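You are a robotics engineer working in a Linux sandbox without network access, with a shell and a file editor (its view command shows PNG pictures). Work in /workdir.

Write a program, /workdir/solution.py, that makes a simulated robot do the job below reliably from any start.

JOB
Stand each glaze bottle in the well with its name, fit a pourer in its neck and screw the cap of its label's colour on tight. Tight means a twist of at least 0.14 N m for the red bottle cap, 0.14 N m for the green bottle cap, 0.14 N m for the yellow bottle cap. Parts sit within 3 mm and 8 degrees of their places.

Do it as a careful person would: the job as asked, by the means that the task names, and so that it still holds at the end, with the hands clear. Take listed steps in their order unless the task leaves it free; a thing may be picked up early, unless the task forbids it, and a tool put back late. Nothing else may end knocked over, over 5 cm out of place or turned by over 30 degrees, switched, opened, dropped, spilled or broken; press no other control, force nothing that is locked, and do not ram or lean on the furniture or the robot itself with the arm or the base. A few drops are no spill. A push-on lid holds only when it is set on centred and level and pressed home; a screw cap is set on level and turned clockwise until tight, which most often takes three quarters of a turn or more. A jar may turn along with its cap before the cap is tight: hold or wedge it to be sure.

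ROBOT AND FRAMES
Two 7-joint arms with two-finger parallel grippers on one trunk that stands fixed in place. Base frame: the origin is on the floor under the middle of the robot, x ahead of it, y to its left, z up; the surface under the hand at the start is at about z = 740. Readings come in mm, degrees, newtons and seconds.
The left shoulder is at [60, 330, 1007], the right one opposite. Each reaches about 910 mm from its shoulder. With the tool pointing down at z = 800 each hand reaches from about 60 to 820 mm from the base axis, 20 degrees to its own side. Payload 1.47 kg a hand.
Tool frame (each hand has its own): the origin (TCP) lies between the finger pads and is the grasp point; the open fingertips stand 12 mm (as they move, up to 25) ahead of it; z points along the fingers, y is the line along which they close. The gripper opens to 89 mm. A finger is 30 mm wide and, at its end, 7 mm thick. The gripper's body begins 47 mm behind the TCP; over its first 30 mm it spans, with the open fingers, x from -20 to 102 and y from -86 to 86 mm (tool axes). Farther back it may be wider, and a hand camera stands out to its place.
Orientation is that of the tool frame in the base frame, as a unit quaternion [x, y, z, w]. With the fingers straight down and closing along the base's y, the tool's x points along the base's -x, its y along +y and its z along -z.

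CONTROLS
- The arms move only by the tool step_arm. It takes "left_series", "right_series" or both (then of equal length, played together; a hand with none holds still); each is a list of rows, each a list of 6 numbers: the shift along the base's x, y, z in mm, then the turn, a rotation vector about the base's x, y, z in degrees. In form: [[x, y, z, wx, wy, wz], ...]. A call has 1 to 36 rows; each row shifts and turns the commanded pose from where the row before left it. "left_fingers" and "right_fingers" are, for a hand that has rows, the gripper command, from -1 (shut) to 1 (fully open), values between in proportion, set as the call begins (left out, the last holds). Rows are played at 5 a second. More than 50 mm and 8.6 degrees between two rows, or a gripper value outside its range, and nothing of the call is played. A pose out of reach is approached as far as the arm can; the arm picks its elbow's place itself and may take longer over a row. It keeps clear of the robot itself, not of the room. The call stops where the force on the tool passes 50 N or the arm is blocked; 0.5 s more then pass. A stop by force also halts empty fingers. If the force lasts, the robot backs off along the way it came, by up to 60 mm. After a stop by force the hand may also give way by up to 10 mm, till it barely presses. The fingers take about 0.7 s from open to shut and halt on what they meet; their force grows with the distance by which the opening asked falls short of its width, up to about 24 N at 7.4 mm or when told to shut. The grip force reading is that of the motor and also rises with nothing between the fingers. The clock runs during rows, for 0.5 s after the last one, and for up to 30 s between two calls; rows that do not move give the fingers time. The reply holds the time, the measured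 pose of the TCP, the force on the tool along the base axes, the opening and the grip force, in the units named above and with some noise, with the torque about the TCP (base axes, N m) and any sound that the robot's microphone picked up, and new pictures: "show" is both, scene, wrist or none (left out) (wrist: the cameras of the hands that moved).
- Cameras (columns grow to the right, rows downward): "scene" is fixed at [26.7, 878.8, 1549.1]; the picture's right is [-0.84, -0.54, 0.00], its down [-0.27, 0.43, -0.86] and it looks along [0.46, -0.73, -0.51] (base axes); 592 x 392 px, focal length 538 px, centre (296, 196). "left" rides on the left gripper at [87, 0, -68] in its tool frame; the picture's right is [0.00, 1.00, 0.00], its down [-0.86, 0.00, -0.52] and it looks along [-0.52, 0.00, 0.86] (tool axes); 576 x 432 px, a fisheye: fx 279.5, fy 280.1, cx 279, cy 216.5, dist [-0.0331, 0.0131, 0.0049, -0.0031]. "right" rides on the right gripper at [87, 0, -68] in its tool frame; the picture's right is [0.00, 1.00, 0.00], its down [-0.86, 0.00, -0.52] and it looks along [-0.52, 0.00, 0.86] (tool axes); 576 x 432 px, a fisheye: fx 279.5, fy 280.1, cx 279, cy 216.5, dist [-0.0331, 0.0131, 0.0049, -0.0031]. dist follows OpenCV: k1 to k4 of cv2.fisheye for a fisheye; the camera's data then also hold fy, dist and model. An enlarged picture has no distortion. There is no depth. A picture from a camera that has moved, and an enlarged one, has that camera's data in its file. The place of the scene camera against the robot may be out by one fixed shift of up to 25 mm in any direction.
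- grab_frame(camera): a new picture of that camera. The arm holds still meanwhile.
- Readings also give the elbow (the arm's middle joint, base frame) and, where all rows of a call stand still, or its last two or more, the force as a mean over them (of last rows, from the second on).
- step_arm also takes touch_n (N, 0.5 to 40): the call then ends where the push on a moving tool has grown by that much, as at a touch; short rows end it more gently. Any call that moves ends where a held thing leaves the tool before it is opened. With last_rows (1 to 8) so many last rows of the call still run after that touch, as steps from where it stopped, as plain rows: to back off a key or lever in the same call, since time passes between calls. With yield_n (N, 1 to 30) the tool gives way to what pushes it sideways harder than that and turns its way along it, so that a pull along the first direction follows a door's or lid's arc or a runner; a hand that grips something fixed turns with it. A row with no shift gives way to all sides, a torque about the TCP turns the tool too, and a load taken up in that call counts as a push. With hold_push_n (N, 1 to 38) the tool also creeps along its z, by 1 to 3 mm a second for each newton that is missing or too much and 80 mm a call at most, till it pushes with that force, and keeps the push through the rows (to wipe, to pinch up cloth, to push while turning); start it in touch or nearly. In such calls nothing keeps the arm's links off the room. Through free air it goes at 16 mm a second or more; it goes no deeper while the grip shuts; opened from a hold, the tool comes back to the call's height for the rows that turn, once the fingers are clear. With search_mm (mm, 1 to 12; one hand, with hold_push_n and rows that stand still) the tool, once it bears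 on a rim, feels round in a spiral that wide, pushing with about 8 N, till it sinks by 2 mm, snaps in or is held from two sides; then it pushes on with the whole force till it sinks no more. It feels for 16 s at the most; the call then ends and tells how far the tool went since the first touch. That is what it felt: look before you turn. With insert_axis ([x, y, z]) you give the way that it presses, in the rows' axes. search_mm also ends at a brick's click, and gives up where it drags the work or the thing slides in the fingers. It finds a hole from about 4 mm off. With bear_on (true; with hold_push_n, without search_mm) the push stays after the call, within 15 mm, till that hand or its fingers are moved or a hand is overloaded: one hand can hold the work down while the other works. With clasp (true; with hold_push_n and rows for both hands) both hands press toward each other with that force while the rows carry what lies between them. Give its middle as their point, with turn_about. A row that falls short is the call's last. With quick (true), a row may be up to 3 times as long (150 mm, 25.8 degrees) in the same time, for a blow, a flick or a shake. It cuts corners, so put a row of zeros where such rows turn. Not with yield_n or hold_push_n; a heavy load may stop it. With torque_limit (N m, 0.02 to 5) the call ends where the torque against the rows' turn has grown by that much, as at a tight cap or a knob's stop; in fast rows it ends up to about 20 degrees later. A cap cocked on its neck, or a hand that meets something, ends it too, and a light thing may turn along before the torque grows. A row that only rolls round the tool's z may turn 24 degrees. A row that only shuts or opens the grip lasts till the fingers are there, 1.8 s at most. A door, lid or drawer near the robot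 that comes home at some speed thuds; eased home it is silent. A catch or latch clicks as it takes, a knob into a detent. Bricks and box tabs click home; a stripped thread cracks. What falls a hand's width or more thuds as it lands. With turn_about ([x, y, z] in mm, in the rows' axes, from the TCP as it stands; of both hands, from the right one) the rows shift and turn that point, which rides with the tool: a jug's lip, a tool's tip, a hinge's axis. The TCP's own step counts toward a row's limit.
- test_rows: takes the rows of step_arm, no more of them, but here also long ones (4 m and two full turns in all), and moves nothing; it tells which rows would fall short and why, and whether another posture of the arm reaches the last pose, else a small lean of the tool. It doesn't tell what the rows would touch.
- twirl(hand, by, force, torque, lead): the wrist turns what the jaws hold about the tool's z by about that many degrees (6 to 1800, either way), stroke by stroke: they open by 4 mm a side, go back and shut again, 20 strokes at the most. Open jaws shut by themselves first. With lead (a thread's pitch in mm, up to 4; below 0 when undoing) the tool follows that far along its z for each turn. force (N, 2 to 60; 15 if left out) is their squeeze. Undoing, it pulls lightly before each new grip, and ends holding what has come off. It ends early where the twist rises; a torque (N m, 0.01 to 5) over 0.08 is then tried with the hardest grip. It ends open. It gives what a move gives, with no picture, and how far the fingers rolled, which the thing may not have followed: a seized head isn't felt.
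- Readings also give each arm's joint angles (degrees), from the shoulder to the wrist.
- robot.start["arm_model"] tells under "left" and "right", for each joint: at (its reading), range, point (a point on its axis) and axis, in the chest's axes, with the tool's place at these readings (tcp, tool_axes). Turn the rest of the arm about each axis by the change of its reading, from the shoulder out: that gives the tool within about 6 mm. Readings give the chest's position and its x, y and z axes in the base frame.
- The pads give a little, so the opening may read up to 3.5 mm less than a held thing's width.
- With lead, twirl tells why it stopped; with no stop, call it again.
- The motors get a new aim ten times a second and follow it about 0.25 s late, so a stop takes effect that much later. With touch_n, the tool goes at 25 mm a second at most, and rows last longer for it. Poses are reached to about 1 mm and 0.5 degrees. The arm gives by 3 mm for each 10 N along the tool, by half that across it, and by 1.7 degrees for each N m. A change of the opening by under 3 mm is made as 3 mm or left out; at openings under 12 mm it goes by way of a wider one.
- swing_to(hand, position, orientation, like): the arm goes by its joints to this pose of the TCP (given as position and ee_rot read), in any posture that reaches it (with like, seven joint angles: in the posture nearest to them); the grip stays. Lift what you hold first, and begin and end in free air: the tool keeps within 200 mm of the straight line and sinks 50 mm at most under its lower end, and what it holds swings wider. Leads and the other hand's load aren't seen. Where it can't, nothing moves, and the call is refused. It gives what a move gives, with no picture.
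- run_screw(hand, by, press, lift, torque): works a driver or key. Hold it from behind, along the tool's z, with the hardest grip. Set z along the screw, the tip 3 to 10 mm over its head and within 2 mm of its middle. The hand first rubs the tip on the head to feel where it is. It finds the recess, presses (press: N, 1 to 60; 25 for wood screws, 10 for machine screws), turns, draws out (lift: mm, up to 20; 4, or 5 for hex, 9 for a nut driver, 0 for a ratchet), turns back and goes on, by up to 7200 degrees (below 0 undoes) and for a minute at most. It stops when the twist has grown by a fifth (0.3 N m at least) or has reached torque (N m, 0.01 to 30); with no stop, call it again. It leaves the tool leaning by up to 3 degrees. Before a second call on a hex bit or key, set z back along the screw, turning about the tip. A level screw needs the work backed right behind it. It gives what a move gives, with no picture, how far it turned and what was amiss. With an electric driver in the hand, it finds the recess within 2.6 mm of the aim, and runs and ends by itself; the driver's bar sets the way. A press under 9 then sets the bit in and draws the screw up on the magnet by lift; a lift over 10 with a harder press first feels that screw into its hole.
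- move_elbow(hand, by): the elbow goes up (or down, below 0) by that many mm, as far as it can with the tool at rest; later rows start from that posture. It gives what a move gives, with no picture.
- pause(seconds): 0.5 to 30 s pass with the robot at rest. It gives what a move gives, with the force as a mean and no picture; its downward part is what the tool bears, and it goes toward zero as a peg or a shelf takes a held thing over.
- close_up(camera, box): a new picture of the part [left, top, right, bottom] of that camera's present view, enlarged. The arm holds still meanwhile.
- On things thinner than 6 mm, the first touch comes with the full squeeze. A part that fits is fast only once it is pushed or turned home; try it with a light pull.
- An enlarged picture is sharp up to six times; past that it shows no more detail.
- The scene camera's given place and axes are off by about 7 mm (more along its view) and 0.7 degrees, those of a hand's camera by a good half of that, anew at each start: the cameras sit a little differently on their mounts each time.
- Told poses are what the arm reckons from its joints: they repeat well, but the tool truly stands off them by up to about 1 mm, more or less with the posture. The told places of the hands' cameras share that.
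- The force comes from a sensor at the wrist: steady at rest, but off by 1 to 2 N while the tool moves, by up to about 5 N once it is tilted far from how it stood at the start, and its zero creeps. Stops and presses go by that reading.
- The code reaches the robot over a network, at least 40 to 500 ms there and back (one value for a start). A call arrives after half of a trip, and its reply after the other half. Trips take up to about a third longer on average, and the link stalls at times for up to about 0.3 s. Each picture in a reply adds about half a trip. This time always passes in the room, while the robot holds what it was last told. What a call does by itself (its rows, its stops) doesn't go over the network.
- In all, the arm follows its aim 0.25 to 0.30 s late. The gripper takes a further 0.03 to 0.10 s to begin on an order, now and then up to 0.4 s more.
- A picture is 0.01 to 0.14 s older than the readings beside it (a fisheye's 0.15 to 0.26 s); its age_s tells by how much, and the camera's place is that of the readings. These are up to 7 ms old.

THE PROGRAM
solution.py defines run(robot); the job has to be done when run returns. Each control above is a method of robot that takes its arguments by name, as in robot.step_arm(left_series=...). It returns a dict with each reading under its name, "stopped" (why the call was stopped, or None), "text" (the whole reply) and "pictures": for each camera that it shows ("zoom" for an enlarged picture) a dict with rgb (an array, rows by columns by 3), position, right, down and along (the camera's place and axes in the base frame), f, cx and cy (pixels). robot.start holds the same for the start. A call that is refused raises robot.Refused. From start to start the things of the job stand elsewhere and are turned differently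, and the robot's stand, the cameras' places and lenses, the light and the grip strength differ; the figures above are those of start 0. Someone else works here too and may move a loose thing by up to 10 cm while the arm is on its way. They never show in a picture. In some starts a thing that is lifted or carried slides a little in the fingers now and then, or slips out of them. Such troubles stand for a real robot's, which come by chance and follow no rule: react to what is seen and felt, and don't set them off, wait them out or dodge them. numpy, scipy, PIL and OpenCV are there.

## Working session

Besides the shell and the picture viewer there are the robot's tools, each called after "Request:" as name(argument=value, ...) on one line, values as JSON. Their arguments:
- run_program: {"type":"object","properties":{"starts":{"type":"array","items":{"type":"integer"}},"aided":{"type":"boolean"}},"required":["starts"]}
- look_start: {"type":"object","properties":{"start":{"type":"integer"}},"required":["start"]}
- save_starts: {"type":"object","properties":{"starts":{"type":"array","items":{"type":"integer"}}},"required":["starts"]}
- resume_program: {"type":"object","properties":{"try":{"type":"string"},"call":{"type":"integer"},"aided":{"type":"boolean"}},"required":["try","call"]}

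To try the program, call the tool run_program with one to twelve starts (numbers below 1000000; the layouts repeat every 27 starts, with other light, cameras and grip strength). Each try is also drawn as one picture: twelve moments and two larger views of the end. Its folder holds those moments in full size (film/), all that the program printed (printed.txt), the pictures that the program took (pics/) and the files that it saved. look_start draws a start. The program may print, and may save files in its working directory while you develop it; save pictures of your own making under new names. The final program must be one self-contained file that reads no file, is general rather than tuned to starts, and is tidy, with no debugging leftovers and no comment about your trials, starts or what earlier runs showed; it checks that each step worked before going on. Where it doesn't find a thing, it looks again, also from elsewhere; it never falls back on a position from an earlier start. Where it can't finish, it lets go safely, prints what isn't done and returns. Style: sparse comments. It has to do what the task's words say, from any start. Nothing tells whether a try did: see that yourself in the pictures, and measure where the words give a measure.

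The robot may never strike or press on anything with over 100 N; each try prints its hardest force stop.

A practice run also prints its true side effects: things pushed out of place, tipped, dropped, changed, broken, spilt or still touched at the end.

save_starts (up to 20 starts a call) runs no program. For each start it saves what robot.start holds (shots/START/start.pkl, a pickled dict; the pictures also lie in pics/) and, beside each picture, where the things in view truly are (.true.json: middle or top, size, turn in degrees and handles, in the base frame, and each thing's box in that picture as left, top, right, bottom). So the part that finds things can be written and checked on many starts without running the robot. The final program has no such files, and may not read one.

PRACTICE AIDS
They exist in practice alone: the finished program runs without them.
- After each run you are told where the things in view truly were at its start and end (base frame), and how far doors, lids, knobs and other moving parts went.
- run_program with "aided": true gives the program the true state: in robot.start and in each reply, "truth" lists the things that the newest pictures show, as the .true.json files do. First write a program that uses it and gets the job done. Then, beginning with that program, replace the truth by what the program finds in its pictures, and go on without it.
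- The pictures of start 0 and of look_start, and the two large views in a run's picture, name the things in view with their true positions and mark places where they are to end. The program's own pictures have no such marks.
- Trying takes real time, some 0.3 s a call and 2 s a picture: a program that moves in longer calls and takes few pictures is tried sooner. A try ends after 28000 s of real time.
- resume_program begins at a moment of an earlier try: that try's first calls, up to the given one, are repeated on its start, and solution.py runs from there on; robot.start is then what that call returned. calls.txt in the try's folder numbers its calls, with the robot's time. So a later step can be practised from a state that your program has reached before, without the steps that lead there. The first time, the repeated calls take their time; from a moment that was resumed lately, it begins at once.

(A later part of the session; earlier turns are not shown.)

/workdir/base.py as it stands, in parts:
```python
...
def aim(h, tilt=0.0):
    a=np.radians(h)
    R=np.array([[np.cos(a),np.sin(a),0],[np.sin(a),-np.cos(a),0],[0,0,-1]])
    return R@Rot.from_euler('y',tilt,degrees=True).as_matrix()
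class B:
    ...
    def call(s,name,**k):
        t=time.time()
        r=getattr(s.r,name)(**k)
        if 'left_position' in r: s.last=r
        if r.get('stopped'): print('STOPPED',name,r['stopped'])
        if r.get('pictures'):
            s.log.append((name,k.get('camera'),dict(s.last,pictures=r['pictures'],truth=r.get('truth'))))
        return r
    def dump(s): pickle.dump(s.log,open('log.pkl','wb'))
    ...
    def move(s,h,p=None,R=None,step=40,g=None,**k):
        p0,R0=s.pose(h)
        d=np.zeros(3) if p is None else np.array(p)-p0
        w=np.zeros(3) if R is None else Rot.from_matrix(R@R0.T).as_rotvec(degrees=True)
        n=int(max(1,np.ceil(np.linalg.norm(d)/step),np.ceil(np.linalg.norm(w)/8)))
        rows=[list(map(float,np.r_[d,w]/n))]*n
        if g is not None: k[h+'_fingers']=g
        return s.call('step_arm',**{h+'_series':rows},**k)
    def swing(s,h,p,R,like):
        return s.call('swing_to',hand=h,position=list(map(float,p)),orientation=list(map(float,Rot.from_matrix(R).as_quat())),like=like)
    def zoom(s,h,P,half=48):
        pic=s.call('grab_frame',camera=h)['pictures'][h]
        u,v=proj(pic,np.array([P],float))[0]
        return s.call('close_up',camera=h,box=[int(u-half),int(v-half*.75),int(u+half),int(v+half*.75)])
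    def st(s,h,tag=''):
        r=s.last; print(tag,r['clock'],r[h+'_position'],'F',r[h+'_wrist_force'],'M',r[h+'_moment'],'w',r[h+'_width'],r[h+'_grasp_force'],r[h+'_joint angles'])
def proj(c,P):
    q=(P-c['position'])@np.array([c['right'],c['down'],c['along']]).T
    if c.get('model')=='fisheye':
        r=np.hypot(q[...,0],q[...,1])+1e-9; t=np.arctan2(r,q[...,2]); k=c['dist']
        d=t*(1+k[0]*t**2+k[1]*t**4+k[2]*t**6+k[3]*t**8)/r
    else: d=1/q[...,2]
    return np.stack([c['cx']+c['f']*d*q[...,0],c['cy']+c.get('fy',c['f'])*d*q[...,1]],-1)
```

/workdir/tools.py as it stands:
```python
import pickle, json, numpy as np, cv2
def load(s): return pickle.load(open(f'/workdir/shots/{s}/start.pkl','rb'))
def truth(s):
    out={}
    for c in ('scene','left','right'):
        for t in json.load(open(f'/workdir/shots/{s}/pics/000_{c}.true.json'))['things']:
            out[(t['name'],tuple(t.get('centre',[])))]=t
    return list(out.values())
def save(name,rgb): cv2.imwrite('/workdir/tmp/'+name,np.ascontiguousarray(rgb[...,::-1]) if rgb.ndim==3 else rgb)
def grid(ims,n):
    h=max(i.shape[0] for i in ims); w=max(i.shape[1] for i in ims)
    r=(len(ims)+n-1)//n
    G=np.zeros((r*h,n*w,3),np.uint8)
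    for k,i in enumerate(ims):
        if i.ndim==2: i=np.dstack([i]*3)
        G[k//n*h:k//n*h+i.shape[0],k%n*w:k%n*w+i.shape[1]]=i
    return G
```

View /workdir/runs/004_start0/film.png

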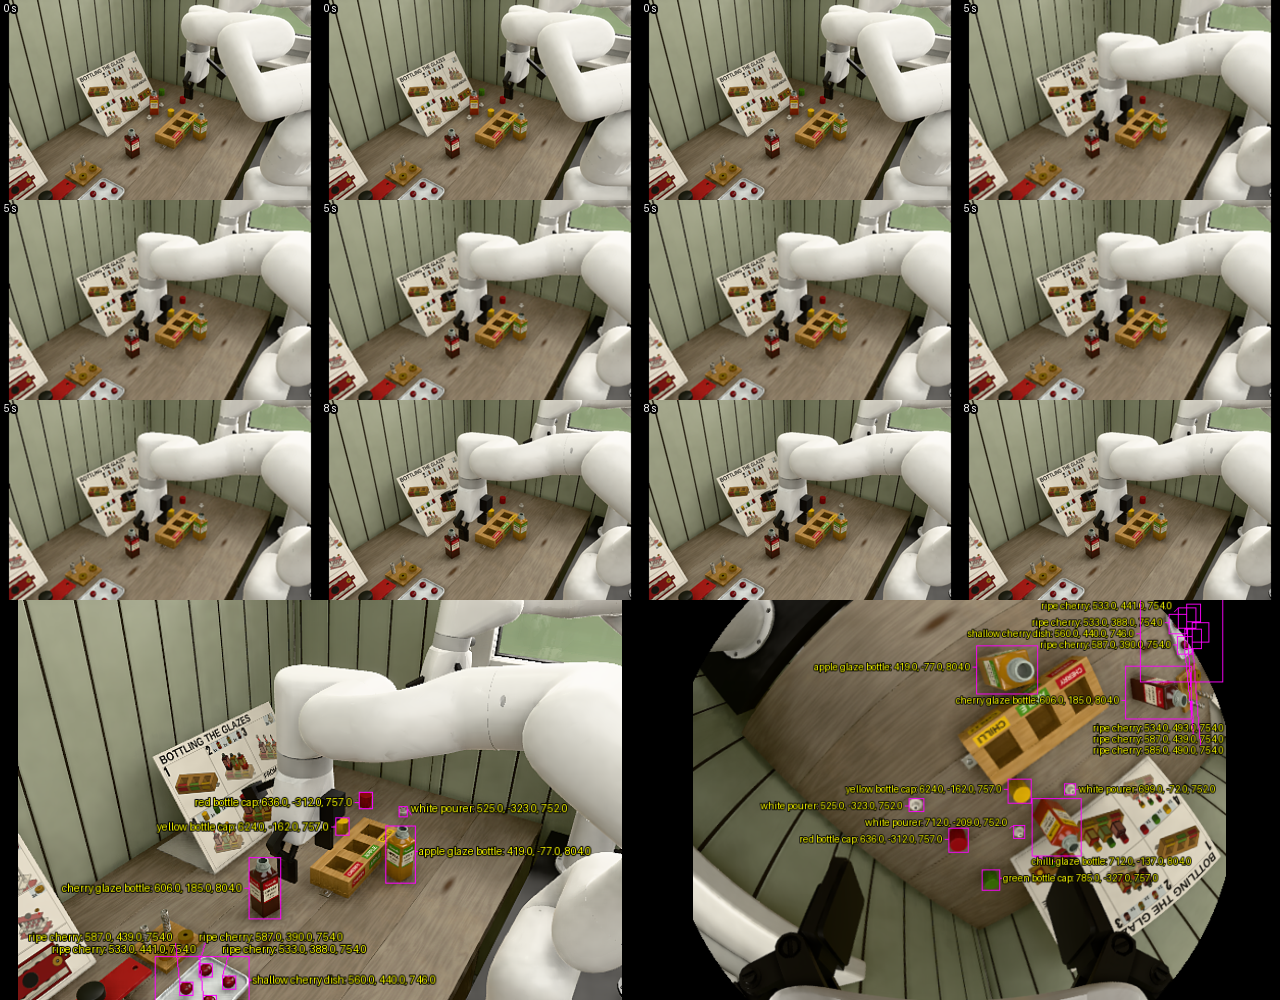

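```bash
cd /workdir; sed -i "s/return s.call('close_up',camera=h,box=\[int(u-half),int(v-half\*.75),int(u+half),int(v+half\*.75)\])/u=np.clip(u,half,576-half);v=np.clip(v,half,432-half)\n        return s.call('close_up',camera=h,box=[int(u-half),int(v-half),int(u+half),int(v+half)])/" base.py
cat >> base.py <<'E'
def lookat(c,t,roll=0):
    c=np.array(c,float); a=np.array(t,float)-c; a/=np.linalg.norm(a)
    r=np.cross(a,[0,0,1.]); r/=np.linalg.norm(r); d=np.cross(a,r)
    Rc=np.c_[r,d,a]@Rot.from_euler('z',roll,degrees=True).as_matrix()
    M=Rot.from_matrix(np.c_[[0,1,0],[-.856,0,-.517],[-.517,0,.856]]).as_matrix()
    R=Rc@M.T
    return c-R@[87,0,-68],R
E
cat base.py > solution.py; cat >> solution.py <<'E'
def run(robot):
    b=B(robot)
    h='left'
    r=b.swing('left',[400,330,1100],aim(0),[0,-10,0,110,0,80,0]); b.st('left')
    for c,t in [([300,100,1250],[100,-500,1200]),([600,50,1300],[200,-500,1200]),([150,-20,1450],[50,-500,1250]),([600,50,1100],[600,-500,950]),([400,400,1200],[400,1000,1000]),([400,200,1250],[1000,0,1100])]:
        p,R=lookat(c,t)
        try:
            b.swing(h,p,R,[0,-10,0,110,0,80,0]); b.st(h)
        except robot.Refused as e: print(e)
        b.call('grab_frame',camera=h)
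    b.dump()
E
```

```text
(no output)
```

Request:
run_program(starts=[0], aided=true)

```text
start 0: the program ran to its end; ended at 20 s after 13 calls; force stops 0; side effects: none; picture: runs/005_start0/film.png
truly, at the start (base frame, mm): cherry glaze bottle middle [606.0, 185.0, 804.0], turned -16.0 degrees; white pourer middle [699.0, -72.0, 752.0], turned -61.0 degrees; apple glaze bottle middle [419.0, -77.0, 804.0], turned 162.0 degrees; white pourer middle [712.0, -209.0, 752.0], turned -163.0 degrees; chilli glaze bottle middle [712.0, -137.0, 804.0], turned -55.0 degrees; white pourer middle [525.0, -323.0, 752.0], turned 59.0 degrees; red bottle cap middle [636.0, -312.0, 757.0], turned -153.0 degrees; green bottle cap middle [785.0, -327.0, 757.0], turned 59.0 degrees; yellow bottle cap middle [624.0, -162.0, 757.0], turned 22.0 degrees
truly, at the end (base frame, mm): cherry glaze bottle middle [606.0, 185.0, 804.0], turned -16.0 degrees; white pourer middle [699.0, -72.0, 752.0], turned -61.0 degrees; apple glaze bottle middle [419.0, -77.0, 804.0], turned 162.0 degrees; white pourer middle [712.0, -209.0, 752.0], turned -163.0 degrees; chilli glaze bottle middle [712.0, -137.0, 804.0], turned -55.0 degrees; white pourer middle [525.0, -323.0, 752.0], turned 59.0 degrees; red bottle cap middle [636.0, -312.0, 757.0], turned -153.0 degrees; green bottle cap middle [785.0, -327.0, 757.0], turned 59.0 degrees; yellow bottle cap middle [624.0, -162.0, 757.0], turned 22.0 degrees
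truly, parts that move: left window handle turns from 0 (shut) to 90 (open) degrees: 0 at the start, 0 to 0 on the way, 0 at the end
 3.5 [400.1, 330.1, 1100.0] F [-0.1, -0.2, 0.1] M [0.03, -0.02, 0.0] w 88.8 0.0 [1.7, -26.6, -1.3, 120.5, -0.6, 85.9, 0.5]
it found no way there; nothing moved
it found no way there; nothing moved
 6.6 [133.5, -99.3, 1374.2] F [0.2, 0.2, 0.0] M [0.08, -0.02, 0.07] w 88.8 0.1 [84.2, -42.5, -5.3, 129.3, 102.4, 22.4, -103.7]
 11.1 [599.9, -39.0, 1034.9] F [0.1, 0.4, 0.0] M [0.11, -0.05, 0.11] w 88.8 0.0 [-41.2, 91.6, 90.4, 105.7, 31.0, 29.3, -118.8]
 16.3 [400.2, 485.5, 1129.8] F [0.2, -0.2, 0.4] M [0.02, -0.05, 0.04] w 88.8 0.1 [-75.2, -77.1, 73.6, 149.2, -41.0, 46.8, 106.5]
 20.1 [486.6, 170.1, 1187.8] F [0.2, -0.1, -0.1] M [0.05, -0.14, 0.12] w 88.8 0.1 [77.7, -62.8, -51.6, 157.0, -170.6, 50.2, 123.1]
```

```bash
cd /workdir; cat >> tools.py <<'E'
def pics(run):
    L=pickle.load(open(f'/workdir/runs/{run}/log.pkl','rb'))
    return [dict(p,reading=r,cam=c) for n,c,r in L for p in r['pictures'].values()]
E
python3 -c "
from tools import *
P=pics('005_start0'); save('a.png',grid([p['rgb'] for p in P[1:]],3))"
```

```text
(no output)
```

View /workdir/tmp/a.png

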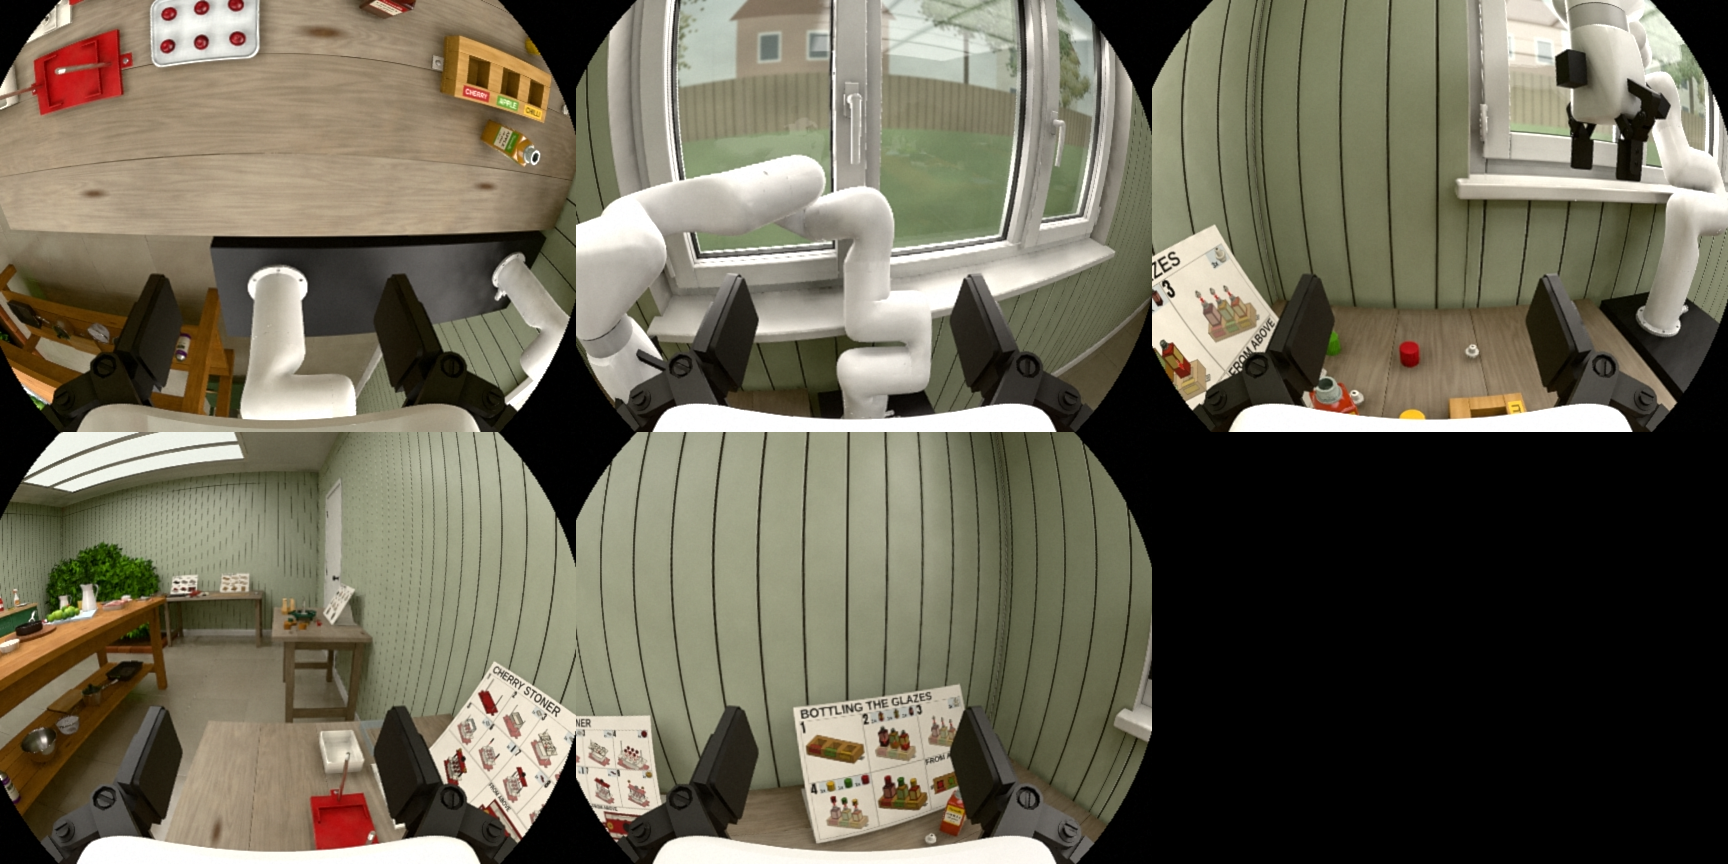

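```bash
cd /workdir; cat >> tools.py <<'E'
from base import proj
def ray(c,uv):
    uv=np.asarray(uv,float)
    x=(uv[...,0]-c['cx'])/c['f']; y=(uv[...,1]-c['cy'])/c.get('fy',c['f'])
    if c.get('model')=='fisheye':
        d=np.hypot(x,y)+1e-12; t=d.copy(); k=c['dist']
        for i in range(8): t=d/(1+k[0]*t**2+k[1]*t**4+k[2]*t**6+k[3]*t**8)
        q=np.stack([x/d*np.sin(t),y/d*np.sin(t),np.cos(t)],-1)
    else:
        q=np.stack([x,y,np.ones_like(x)],-1); q/=np.linalg.norm(q,axis=-1,keepdims=True)
    return q@np.array([c['right'],c['down'],c['along']])
def hit(c,uv,val,ax=2):
    d=ray(c,uv); return c['position']+d*((val-c['position'][ax])/d[...,ax])[...,None]
def tri(obs):
    A=np.zeros((3,3));b=np.zeros(3)
    for c,uv in obs:
        d=ray(c,uv);M=np.eye(3)-np.outer(d,d);A+=M;b+=M@c['position']
    return np.linalg.solve(A,b)
def ortho(c,z,x0=200,x1=1100,y0=-700,y1=500,s=2.):
    X,Y=np.meshgrid(np.arange(x1,x0,-s),np.arange(y1,y0,-s),indexing='ij')
    uv=proj(c,np.dstack([X,Y,np.full_like(X,z)])).astype(np.float32)
    return cv2.remap(c['rgb'],uv[...,0],uv[...,1],cv2.INTER_LINEAR)
E
python3 -c "
from tools import *
np.set_printoptions(precision=0,suppress=True)
P=pics('005_start0'); a,b,e=P[2],P[3],P[5]
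print(hit(b,[[200,306],[300,308],[440,307]],740))
print('back wall',hit(e,[[150,362],[220,356]],740), hit(b,[[135,303]],740))
print('sill corner',tri([(a,(650-576,328)),(b,(1458-1152,179))]), tri([(a,(650-576,336)),(b,(1459-1152,198))]))
print('glass corner',tri([(a,(693-576,256)),(b,(1510-1152,132))]))
for y in (-420,-450,-500,-560): print(y,hit(a,[[200,330],[530,250],[280,100],[280,163],[255,130],[315,130]],y,1).tolist())
print('table front',hit(P[1],[[200,236],[400,234]],740))
for s in range(27):
    d=load(s); print(s,d['right_elbow'],d['right_joint angles'],d['left_joint angles'])
save('a.png',grid([ortho(load(s)['pictures']['right'],740,s=4.) for s in range(27)],6))
" | sed -E 's/\.[0-9]{3,}//g'
```

```text
[[ 786. -481.  740.]
 [ 555. -482.  740.]
 [ 214. -438.  740.]]
back wall [[973. 364. 740.]
 [971. 173. 740.]] [[ 956. -467.  740.]]
sill corner [ 549. -457. 1030.] [ 553. -450. 1002.]
glass corner [ 422. -590. 1135.]
-420 [[224, -420.0, 1055], [-864, -419, 1072], [64, -420.0, 1461], [64, -420.0, 1367], [101, -420.0, 1417], [11, -420.0, 1416]]
-450 [[229, -450, 1026], [-940, -450, 1044], [58, -450.0, 1462], [58, -450.0, 1361], [97, -450.0, 1415], [0, -450.0, 1414]]
-500 [[238, -500.0, 977], [-1067, -500.0, 996], [47, -500.0, 1463], [47, -500.0, 1351], [91, -500.0, 1411], [-16, -500.0, 1410]]
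-560 [[250, -560.0, 918], [-1219, -560.0, 940], [34, -560.0, 1465], [34, -560.0, 1338], [84, -560.0, 1406], [-37, -560.0, 1405]]
table front [[187. 483. 740.]
 [189.  89. 740.]]
0 [69.2, -470.9, 1268.8] [78.7, -34.8, -43.8, 117.3, -23.3, 89.5, -139.4] [57.4, -17.3, -18.0, 114.8, -5.3, 81.7, -139.2]
1 [58.0, -250.9, 1293.9] [-60.8, -21.0, 44.1, 119.1, 14.9, 76.8, 158.2] [22.3, 5.5, 14.7, 109.5, -1.5, 65.1, -142.4]
2 [167.9, -484.0, 1238.0] [108.9, -38.8, -86.4, 98.4, -38.8, 85.7, -153.0] [39.8, -14.5, -13.9, 116.8, -3.6, 77.3, -153.0]
3 [85.9, -439.8, 1281.8] [82.8, -27.8, -48.2, 117.1, -20.6, 82.7, -139.2] [39.2, -13.3, -13.9, 124.8, -3.4, 68.3, -153.0]
4 [46.1, -433.0, 1286.1] [64.2, -27.6, -37.5, 127.0, -16.9, 76.1, -145.9] [76.0, -14.2, -44.5, 117.8, -10.4, 72.7, -144.5]
5 [73.1, -467.8, 1271.0] [79.4, -33.8, -46.5, 122.8, -24.1, 82.7, -138.5] [46.6, -12.8, -7.5, 108.3, -1.7, 84.5, -140.5]
6 [76.3, -344.9, 1304.1] [54.3, -9.8, -24.9, 117.4, -4.4, 71.7, -149.0] [119.0, -32.3, -96.9, 100.0, -32.7, 77.8, -151.4]
7 [90.1, -411.9, 1290.9] [82.9, -22.0, -49.5, 117.5, -17.0, 77.7, -140.7] [39.1, -17.1, -15.0, 121.8, -4.5, 74.9, -153.9]
8 [93.9, -518.0, 1234.8] [88.1, -45.9, -49.7, 113.6, -33.5, 98.4, -136.7] [29.0, -0.7, 4.1, 109.2, 0.1, 71.5, -146.9]
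9 [139.1, -439.0, 1273.0] [-76.8, 26.4, 98.3, 110.8, -27.5, 75.2, -150.0] [38.1, -14.5, -1.0, 111.0, -0.2, 83.5, -142.8]
10 [42.9, -392.0, 1298.0] [47.3, -19.5, -34.9, 123.2, -11.5, 73.3, -162.8] [40.0, -13.4, -13.6, 115.5, -3.2, 77.5, -152.5]
11 [79.1, -223.0, 1284.1] [-76.6, -25.4, 56.4, 125.1, 22.1, 70.9, 149.6] [29.5, 22.2, 11.0, 80.2, -4.2, 78.0, -139.5]
12 [33.0, -174.0, 1259.1] [-64.6, -37.3, 53.2, 124.6, 29.4, 81.1, 157.1] [51.9, -11.1, -22.8, 112.2, -4.4, 78.2, -149.6]
13 [59.0, -487.0, 1260.1] [76.8, -38.7, -42.0, 118.7, -24.8, 91.9, -139.3] [39.5, -13.5, -13.8, 122.4, -3.4, 70.7, -152.8]
14 [18.0, -489.0, 1255.0] [64.0, -41.2, -36.8, 127.8, -23.2, 87.4, -144.3] [39.5, -11.4, -13.2, 124.0, -2.8, 67.1, -152.4]
15 [45.0, -506.9, 1245.9] [73.8, -43.8, -40.9, 124.3, -27.0, 91.5, -139.2] [14.2, 2.9, 15.4, 91.8, -0.7, 85.4, -150.4]
16 [94.8, -416.2, 1290.1] [86.0, -22.7, -51.6, 116.5, -17.9, 78.5, -139.4] [39.0, -18.0, -15.1, 121.6, -4.7, 75.9, -154.2]
17 [95.9, -375.0, 1298.9] [74.8, -11.6, -61.5, 115.8, -10.8, 70.1, -162.5] [61.2, -24.8, -22.8, 119.5, -9.4, 83.6, -138.6]
18 [41.9, -400.9, 1295.0] [60.3, -23.3, -21.8, 118.6, -8.5, 83.2, -138.8] [39.0, -17.9, -15.1, 121.7, -4.7, 75.6, -154.2]
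19 [72.2, -465.9, 1271.0] [79.0, -33.6, -45.3, 120.0, -23.3, 85.4, -139.0] [50.1, -16.1, -11.7, 112.4, -3.3, 83.5, -140.7]
20 [46.9, -412.0, 1292.9] [60.6, -23.8, -32.7, 118.4, -12.7, 82.1, -148.1] [61.1, -24.1, -22.6, 119.6, -9.1, 83.0, -138.5]
21 [168.0, -496.1, 1229.1] [107.8, -41.5, -86.1, 99.8, -41.6, 85.1, -152.7] [59.4, -23.5, -21.2, 120.4, -8.4, 81.9, -139.1]
22 [16.1, -167.1, 1252.1] [-63.7, -42.0, 38.3, 120.3, 24.6, 94.5, 148.7] [36.5, -10.4, 3.0, 112.4, 0.6, 77.9, -140.7]
23 [79.1, -290.8, 1302.0] [-62.6, -12.7, 40.6, 104.8, 8.3, 84.9, 156.5] [42.6, 2.8, 5.3, 93.0, -0.2, 84.2, -132.1]
24 [74.9, -333.2, 1304.0] [42.7, -8.2, -13.6, 114.1, -2.0, 73.9, -150.2] [39.2, -15.5, -13.8, 114.4, -3.6, 80.6, -153.6]
25 [86.0, -436.8, 1284.0] [82.9, -27.2, -48.0, 115.7, -20.1, 83.7, -139.4] [48.2, -8.4, -19.5, 119.8, -3.0, 68.3, -149.9]
26 [53.2, -429.1, 1288.0] [66.2, -26.2, -39.4, 128.1, -17.0, 73.5, -145.2] [40.5, -11.5, -13.1, 114.7, -2.7, 76.6, -151.7]
```

View /workdir/tmp/a.png

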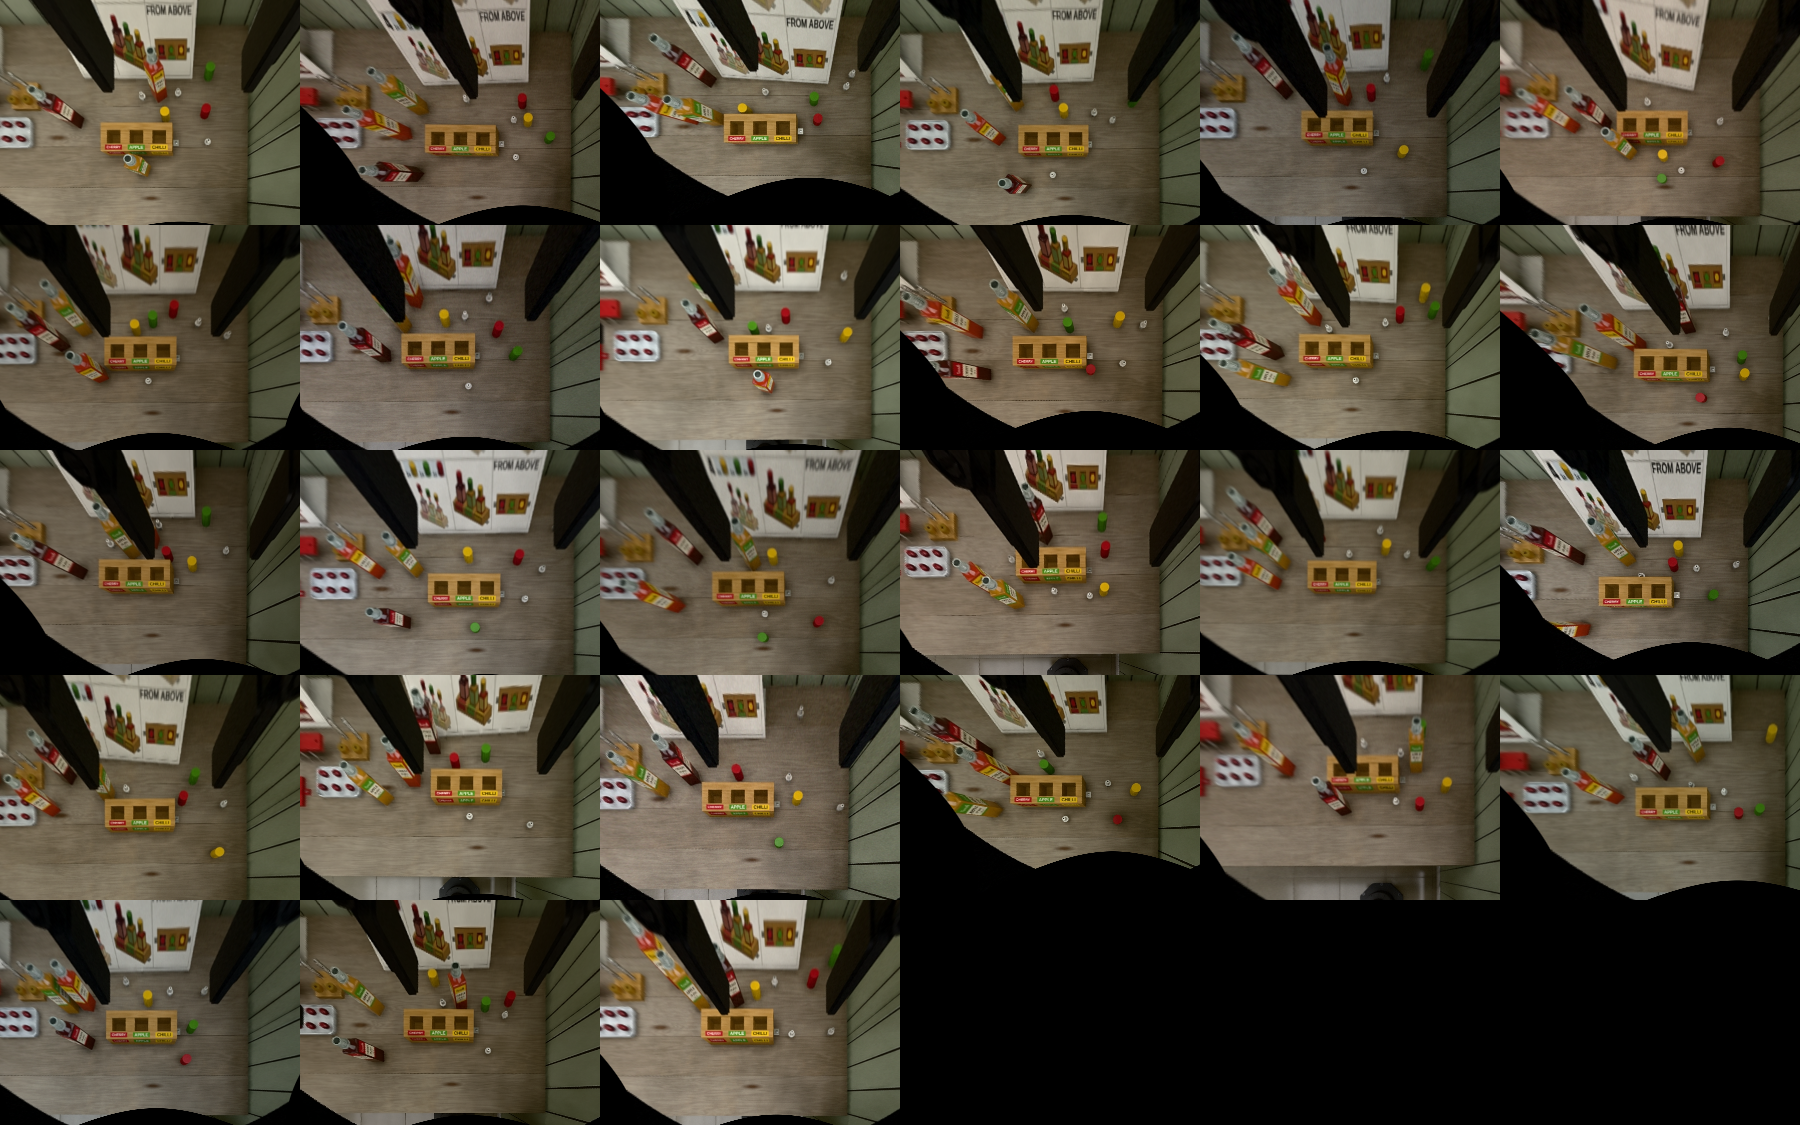

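```bash
cd /workdir; cat base.py > solution.py; cat >> solution.py <<'E'
def run(robot):
    b=B(robot)
    try: go(b)
    finally: b.dump()
def go(b):
    h='right'
    r=b.swing('left',[400,330,1050],aim(0),[0,-10,0,110,0,80,0]); b.st('left')
    r=b.call('move_elbow',hand=h,by=80); b.st(h,'elbow'); print(r['text'][:200])
    b.swing(h,[430,-200,1080],aim(0),[20,-10,0,110,0,80,20]); b.st(h,'swing')
    b.move(h,[460,-65,1000],aim(0,25)); b.st(h)
    r=b.zoom(h,[530,-65,780],140)
    r=b.zoom(h,[530,-140,780],60)
    b.move(h,[600,-130,1030],aim(0,60)); b.st(h)
    b.zoom(h,[850,-100,870],190)
    b.move(h,[500,-300,1000],aim(0,0)); b.st(h)
    b.move(h,[525,-323,830],aim(0,0)); b.st(h)
    b.zoom(h,[525,-323,752])
    b.move(h,[525,-323,790],aim(0,0)); b.st(h)
    b.zoom(h,[525,-323,752])
    b.move(h,[535,-323,762],aim(0,0)); b.st(h)
    b.zoom(h,[525,-323,752])
    b.move(h,[545,-323,830]); b.move(h,[636,-312,830]);b.zoom(h,[636,-312,757],60)
    b.move(h,[500,-250,1000]); b.st(h)
    for a in (45,90,135,90,0):
        b.move(h,None,aim(a)); b.st(h,f'roll {a}')
    h='left'
    b.move(h,[606,185,950],aim(-16)); b.st(h); b.zoom(h,[606,185,830],80)
    b.move(h,[606,185,870],aim(-16)); b.st(h); b.zoom(h,[606,185,850],70)
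    b.move(h,[606,185,950],aim(-16)); b.move(h,[606,260,920],aim(74,-30)); b.st(h); b.zoom(h,[606,185,820],100)
    b.zoom(h,[606,185,855],48)
    b.move(h,[500,300,1000],aim(0,0)); b.st(h)
E
```

```text
(no output)
```

Request:
run_program(starts=[0], aided=true)

```text
start 0: the program ran to its end; ended at 45 s after 44 calls; force stops 0; side effects: none; picture: runs/006_start0/film.png
truly, at the start (base frame, mm): cherry glaze bottle middle [606.0, 185.0, 804.0], turned -16.0 degrees; white pourer middle [699.0, -72.0, 752.0], turned -61.0 degrees; apple glaze bottle middle [419.0, -77.0, 804.0], turned 162.0 degrees; white pourer middle [712.0, -209.0, 752.0], turned -163.0 degrees; chilli glaze bottle middle [712.0, -137.0, 804.0], turned -55.0 degrees; white pourer middle [525.0, -323.0, 752.0], turned 59.0 degrees; red bottle cap middle [636.0, -312.0, 757.0], turned -153.0 degrees; green bottle cap middle [785.0, -327.0, 757.0], turned 59.0 degrees; yellow bottle cap middle [624.0, -162.0, 757.0], turned 22.0 degrees
truly, at the end (base frame, mm): cherry glaze bottle middle [606.0, 185.0, 804.0], turned -16.0 degrees; white pourer middle [699.0, -72.0, 752.0], turned -61.0 degrees; apple glaze bottle middle [419.0, -77.0, 804.0], turned 162.0 degrees; white pourer middle [712.0, -209.0, 752.0], turned -163.0 degrees; chilli glaze bottle middle [712.0, -137.0, 804.0], turned -55.0 degrees; white pourer middle [525.0, -323.0, 752.0], turned 59.0 degrees; red bottle cap middle [636.0, -312.0, 757.0], turned -153.0 degrees; green bottle cap middle [785.0, -327.0, 757.0], turned 59.0 degrees; yellow bottle cap middle [624.0, -162.0, 757.0], turned 22.0 degrees; ripe cherry middle [533.0, 388.0, 754.0], turned -115.0 degrees; ripe cherry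 middle [587.0, 390.0, 754.0], turned 44.0 degrees; ripe cherry middle [533.0, 441.0, 754.0], turned 178.0 degrees; ripe cherry middle [587.0, 439.0, 754.0], turned -23.0 degrees; shallow cherry dish middle [560.0, 440.0, 746.0], turned -90.0 degrees; brass thumb nut middle [673.0, 352.0, 759.0], turned -90.0 degrees; brass thumb nut middle [673.0, 404.0, 759.0], turned -90.0 degrees
, 129.1, 0.1, 78.1, 0.1]
elbow 4.9 [406.3, -220.4, 1089.6] F [0.2, 0.0, 0.0] M [0.01, 0.03, 0.01] w 88.8 0.1 [43.2, -23.8, -20.1, 118.4, -8.1, 84.3, -154.6]
clock: 4.9
left_position: [400.0, 329.8, 1050.1]
left_ee_rot: [1.0, 0.0, 0.0, 0.003]
left_wrist_force: [0.0, -0.2, 0.2]
left_moment: [0.03, 0.01, 0.0]
left_width: 88.8
left_grasp_force: 0.0
left_joint
swing 9.0 [430.0, -199.7, 1080.2] F [0.1, 0.0, -0.1] M [0.0, 0.01, 0.0] w 88.8 0.1 [17.6, -16.7, 1.5, 115.5, 0.4, 81.3, 19.1]
 10.6 [460.1, -64.9, 999.7] F [0.2, 0.9, 1.0] M [-0.15, 0.09, -0.03] w 88.8 0.0 [18.9, -12.8, 18.9, 131.7, -16.8, 41.9, 48.7]
 12.7 [600.3, -130.0, 1029.7] F [0.2, 1.6, 0.2] M [-0.16, 0.02, -0.19] w 88.8 0.1 [-5.4, -3.7, 25.2, 127.4, -97.7, 15.9, 109.5]
 15.2 [499.8, -299.3, 1000.0] F [0.1, -0.3, -0.1] M [0.04, 0.01, -0.01] w 88.8 0.0 [12.9, -6.9, -8.4, 118.9, -1.2, 67.7, 5.0]
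 17.0 [524.7, -323.9, 829.8] F [-0.1, 0.2, 0.1] M [-0.03, -0.03, 0.01] w 88.8 0.0 [10.2, 10.9, -9.4, 128.4, 2.4, 40.9, -0.8]
 17.9 [525.2, -322.2, 791.3] F [0.0, 0.2, 0.4] M [-0.01, -0.01, 0.0] w 88.8 0.0 [9.7, 16.0, -8.6, 129.3, 4.0, 35.1, -2.3]
 19.0 [534.5, -323.0, 760.9] F [0.2, -0.2, 0.2] M [0.02, 0.02, 0.0] w 88.8 0.0 [8.9, 21.5, -7.8, 127.5, 5.5, 31.4, -3.0]
 23.4 [499.0, -250.1, 999.1] F [-0.1, 0.0, -0.4] M [0.0, 0.0, -0.01] w 88.8 0.0 [15.5, -5.7, -4.9, 117.9, -0.6, 67.7, 11.1]
roll 45 25.2 [500.2, -250.1, 1000.0] F [-0.2, 0.0, 0.5] M [0.0, -0.04, 0.0] w 88.8 0.0 [16.9, -5.5, -6.4, 117.5, -0.6, 67.8, -34.5]
roll 90 26.9 [499.9, -250.1, 1000.2] F [0.5, 0.1, 0.3] M [-0.02, 0.06, 0.01] w 88.8 0.0 [18.3, -5.3, -7.6, 117.3, -0.9, 68.2, -79.0]
roll 135 28.7 [500.3, -250.1, 1000.0] F [0.0, -0.1, 0.4] M [0.01, 0.0, 0.0] w 88.8 0.1 [19.7, -5.4, -9.0, 117.3, -1.1, 68.0, -123.9]
roll 90 30.5 [500.3, -250.5, 1000.1] F [-0.1, -0.3, 0.1] M [0.05, -0.01, 0.0] w 88.8 0.1 [17.5, -5.3, -6.9, 117.2, -0.8, 68.2, -79.1]
roll 0 33.5 [500.2, -249.6, 999.7] F [0.2, 0.0, -0.1] M [0.0, 0.02, 0.01] w 88.8 0.0 [13.3, -5.6, -2.7, 117.8, -0.5, 67.5, 10.6]
 35.4 [606.1, 184.9, 949.6] F [-0.1, 0.2, 0.4] M [-0.01, -0.01, -0.01] w 88.8 0.0 [8.3, 19.4, 7.9, 95.0, -3.3, 66.1, 1.2]
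 37.4 [605.6, 185.3, 870.7] F [-0.2, 0.1, 0.4] M [-0.01, -0.03, 0.0] w 88.8 0.0 [8.1, 23.7, 7.6, 102.2, -3.5, 54.3, 1.2]
 42.2 [606.3, 260.6, 920.4] F [0.0, 0.0, -0.1] M [0.0, 0.01, 0.03] w 88.8 0.1 [-1.9, 25.2, -2.3, 93.4, 29.9, 75.0, 58.6]
 45.2 [500.1, 299.5, 1000.3] F [-0.1, -0.1, 0.1] M [0.03, 0.0, 0.0] w 88.8 0.0 [2.2, -6.6, 1.6, 118.7, 0.4, 67.9, 3.7]
```

```bash
cd /workdir; python3 -c "
from tools import *
P=pics('006_start0'); Z=[p for p in P if p.get('model')!='fisheye']
print([(p['rgb'].shape,p['f']) for p in Z])
save('a.png',grid([p['rgb'] for p in Z[:6]],3));save('b.png',grid([p['rgb'] for p in Z[6:]]+[P[-6]['rgb']],3))"
```

```text
[((576, 576, 3), 421.2), ((576, 576, 3), 1167.4), ((576, 576, 3), 246.2), ((576, 576, 3), 1638.4), ((576, 576, 3), 1601.6), ((576, 576, 3), 1421.6), ((576, 576, 3), 1294.3), ((576, 576, 3), 916.9), ((576, 576, 3), 1025.4), ((576, 576, 3), 702.2), ((576, 576, 3), 1597.4)]
```

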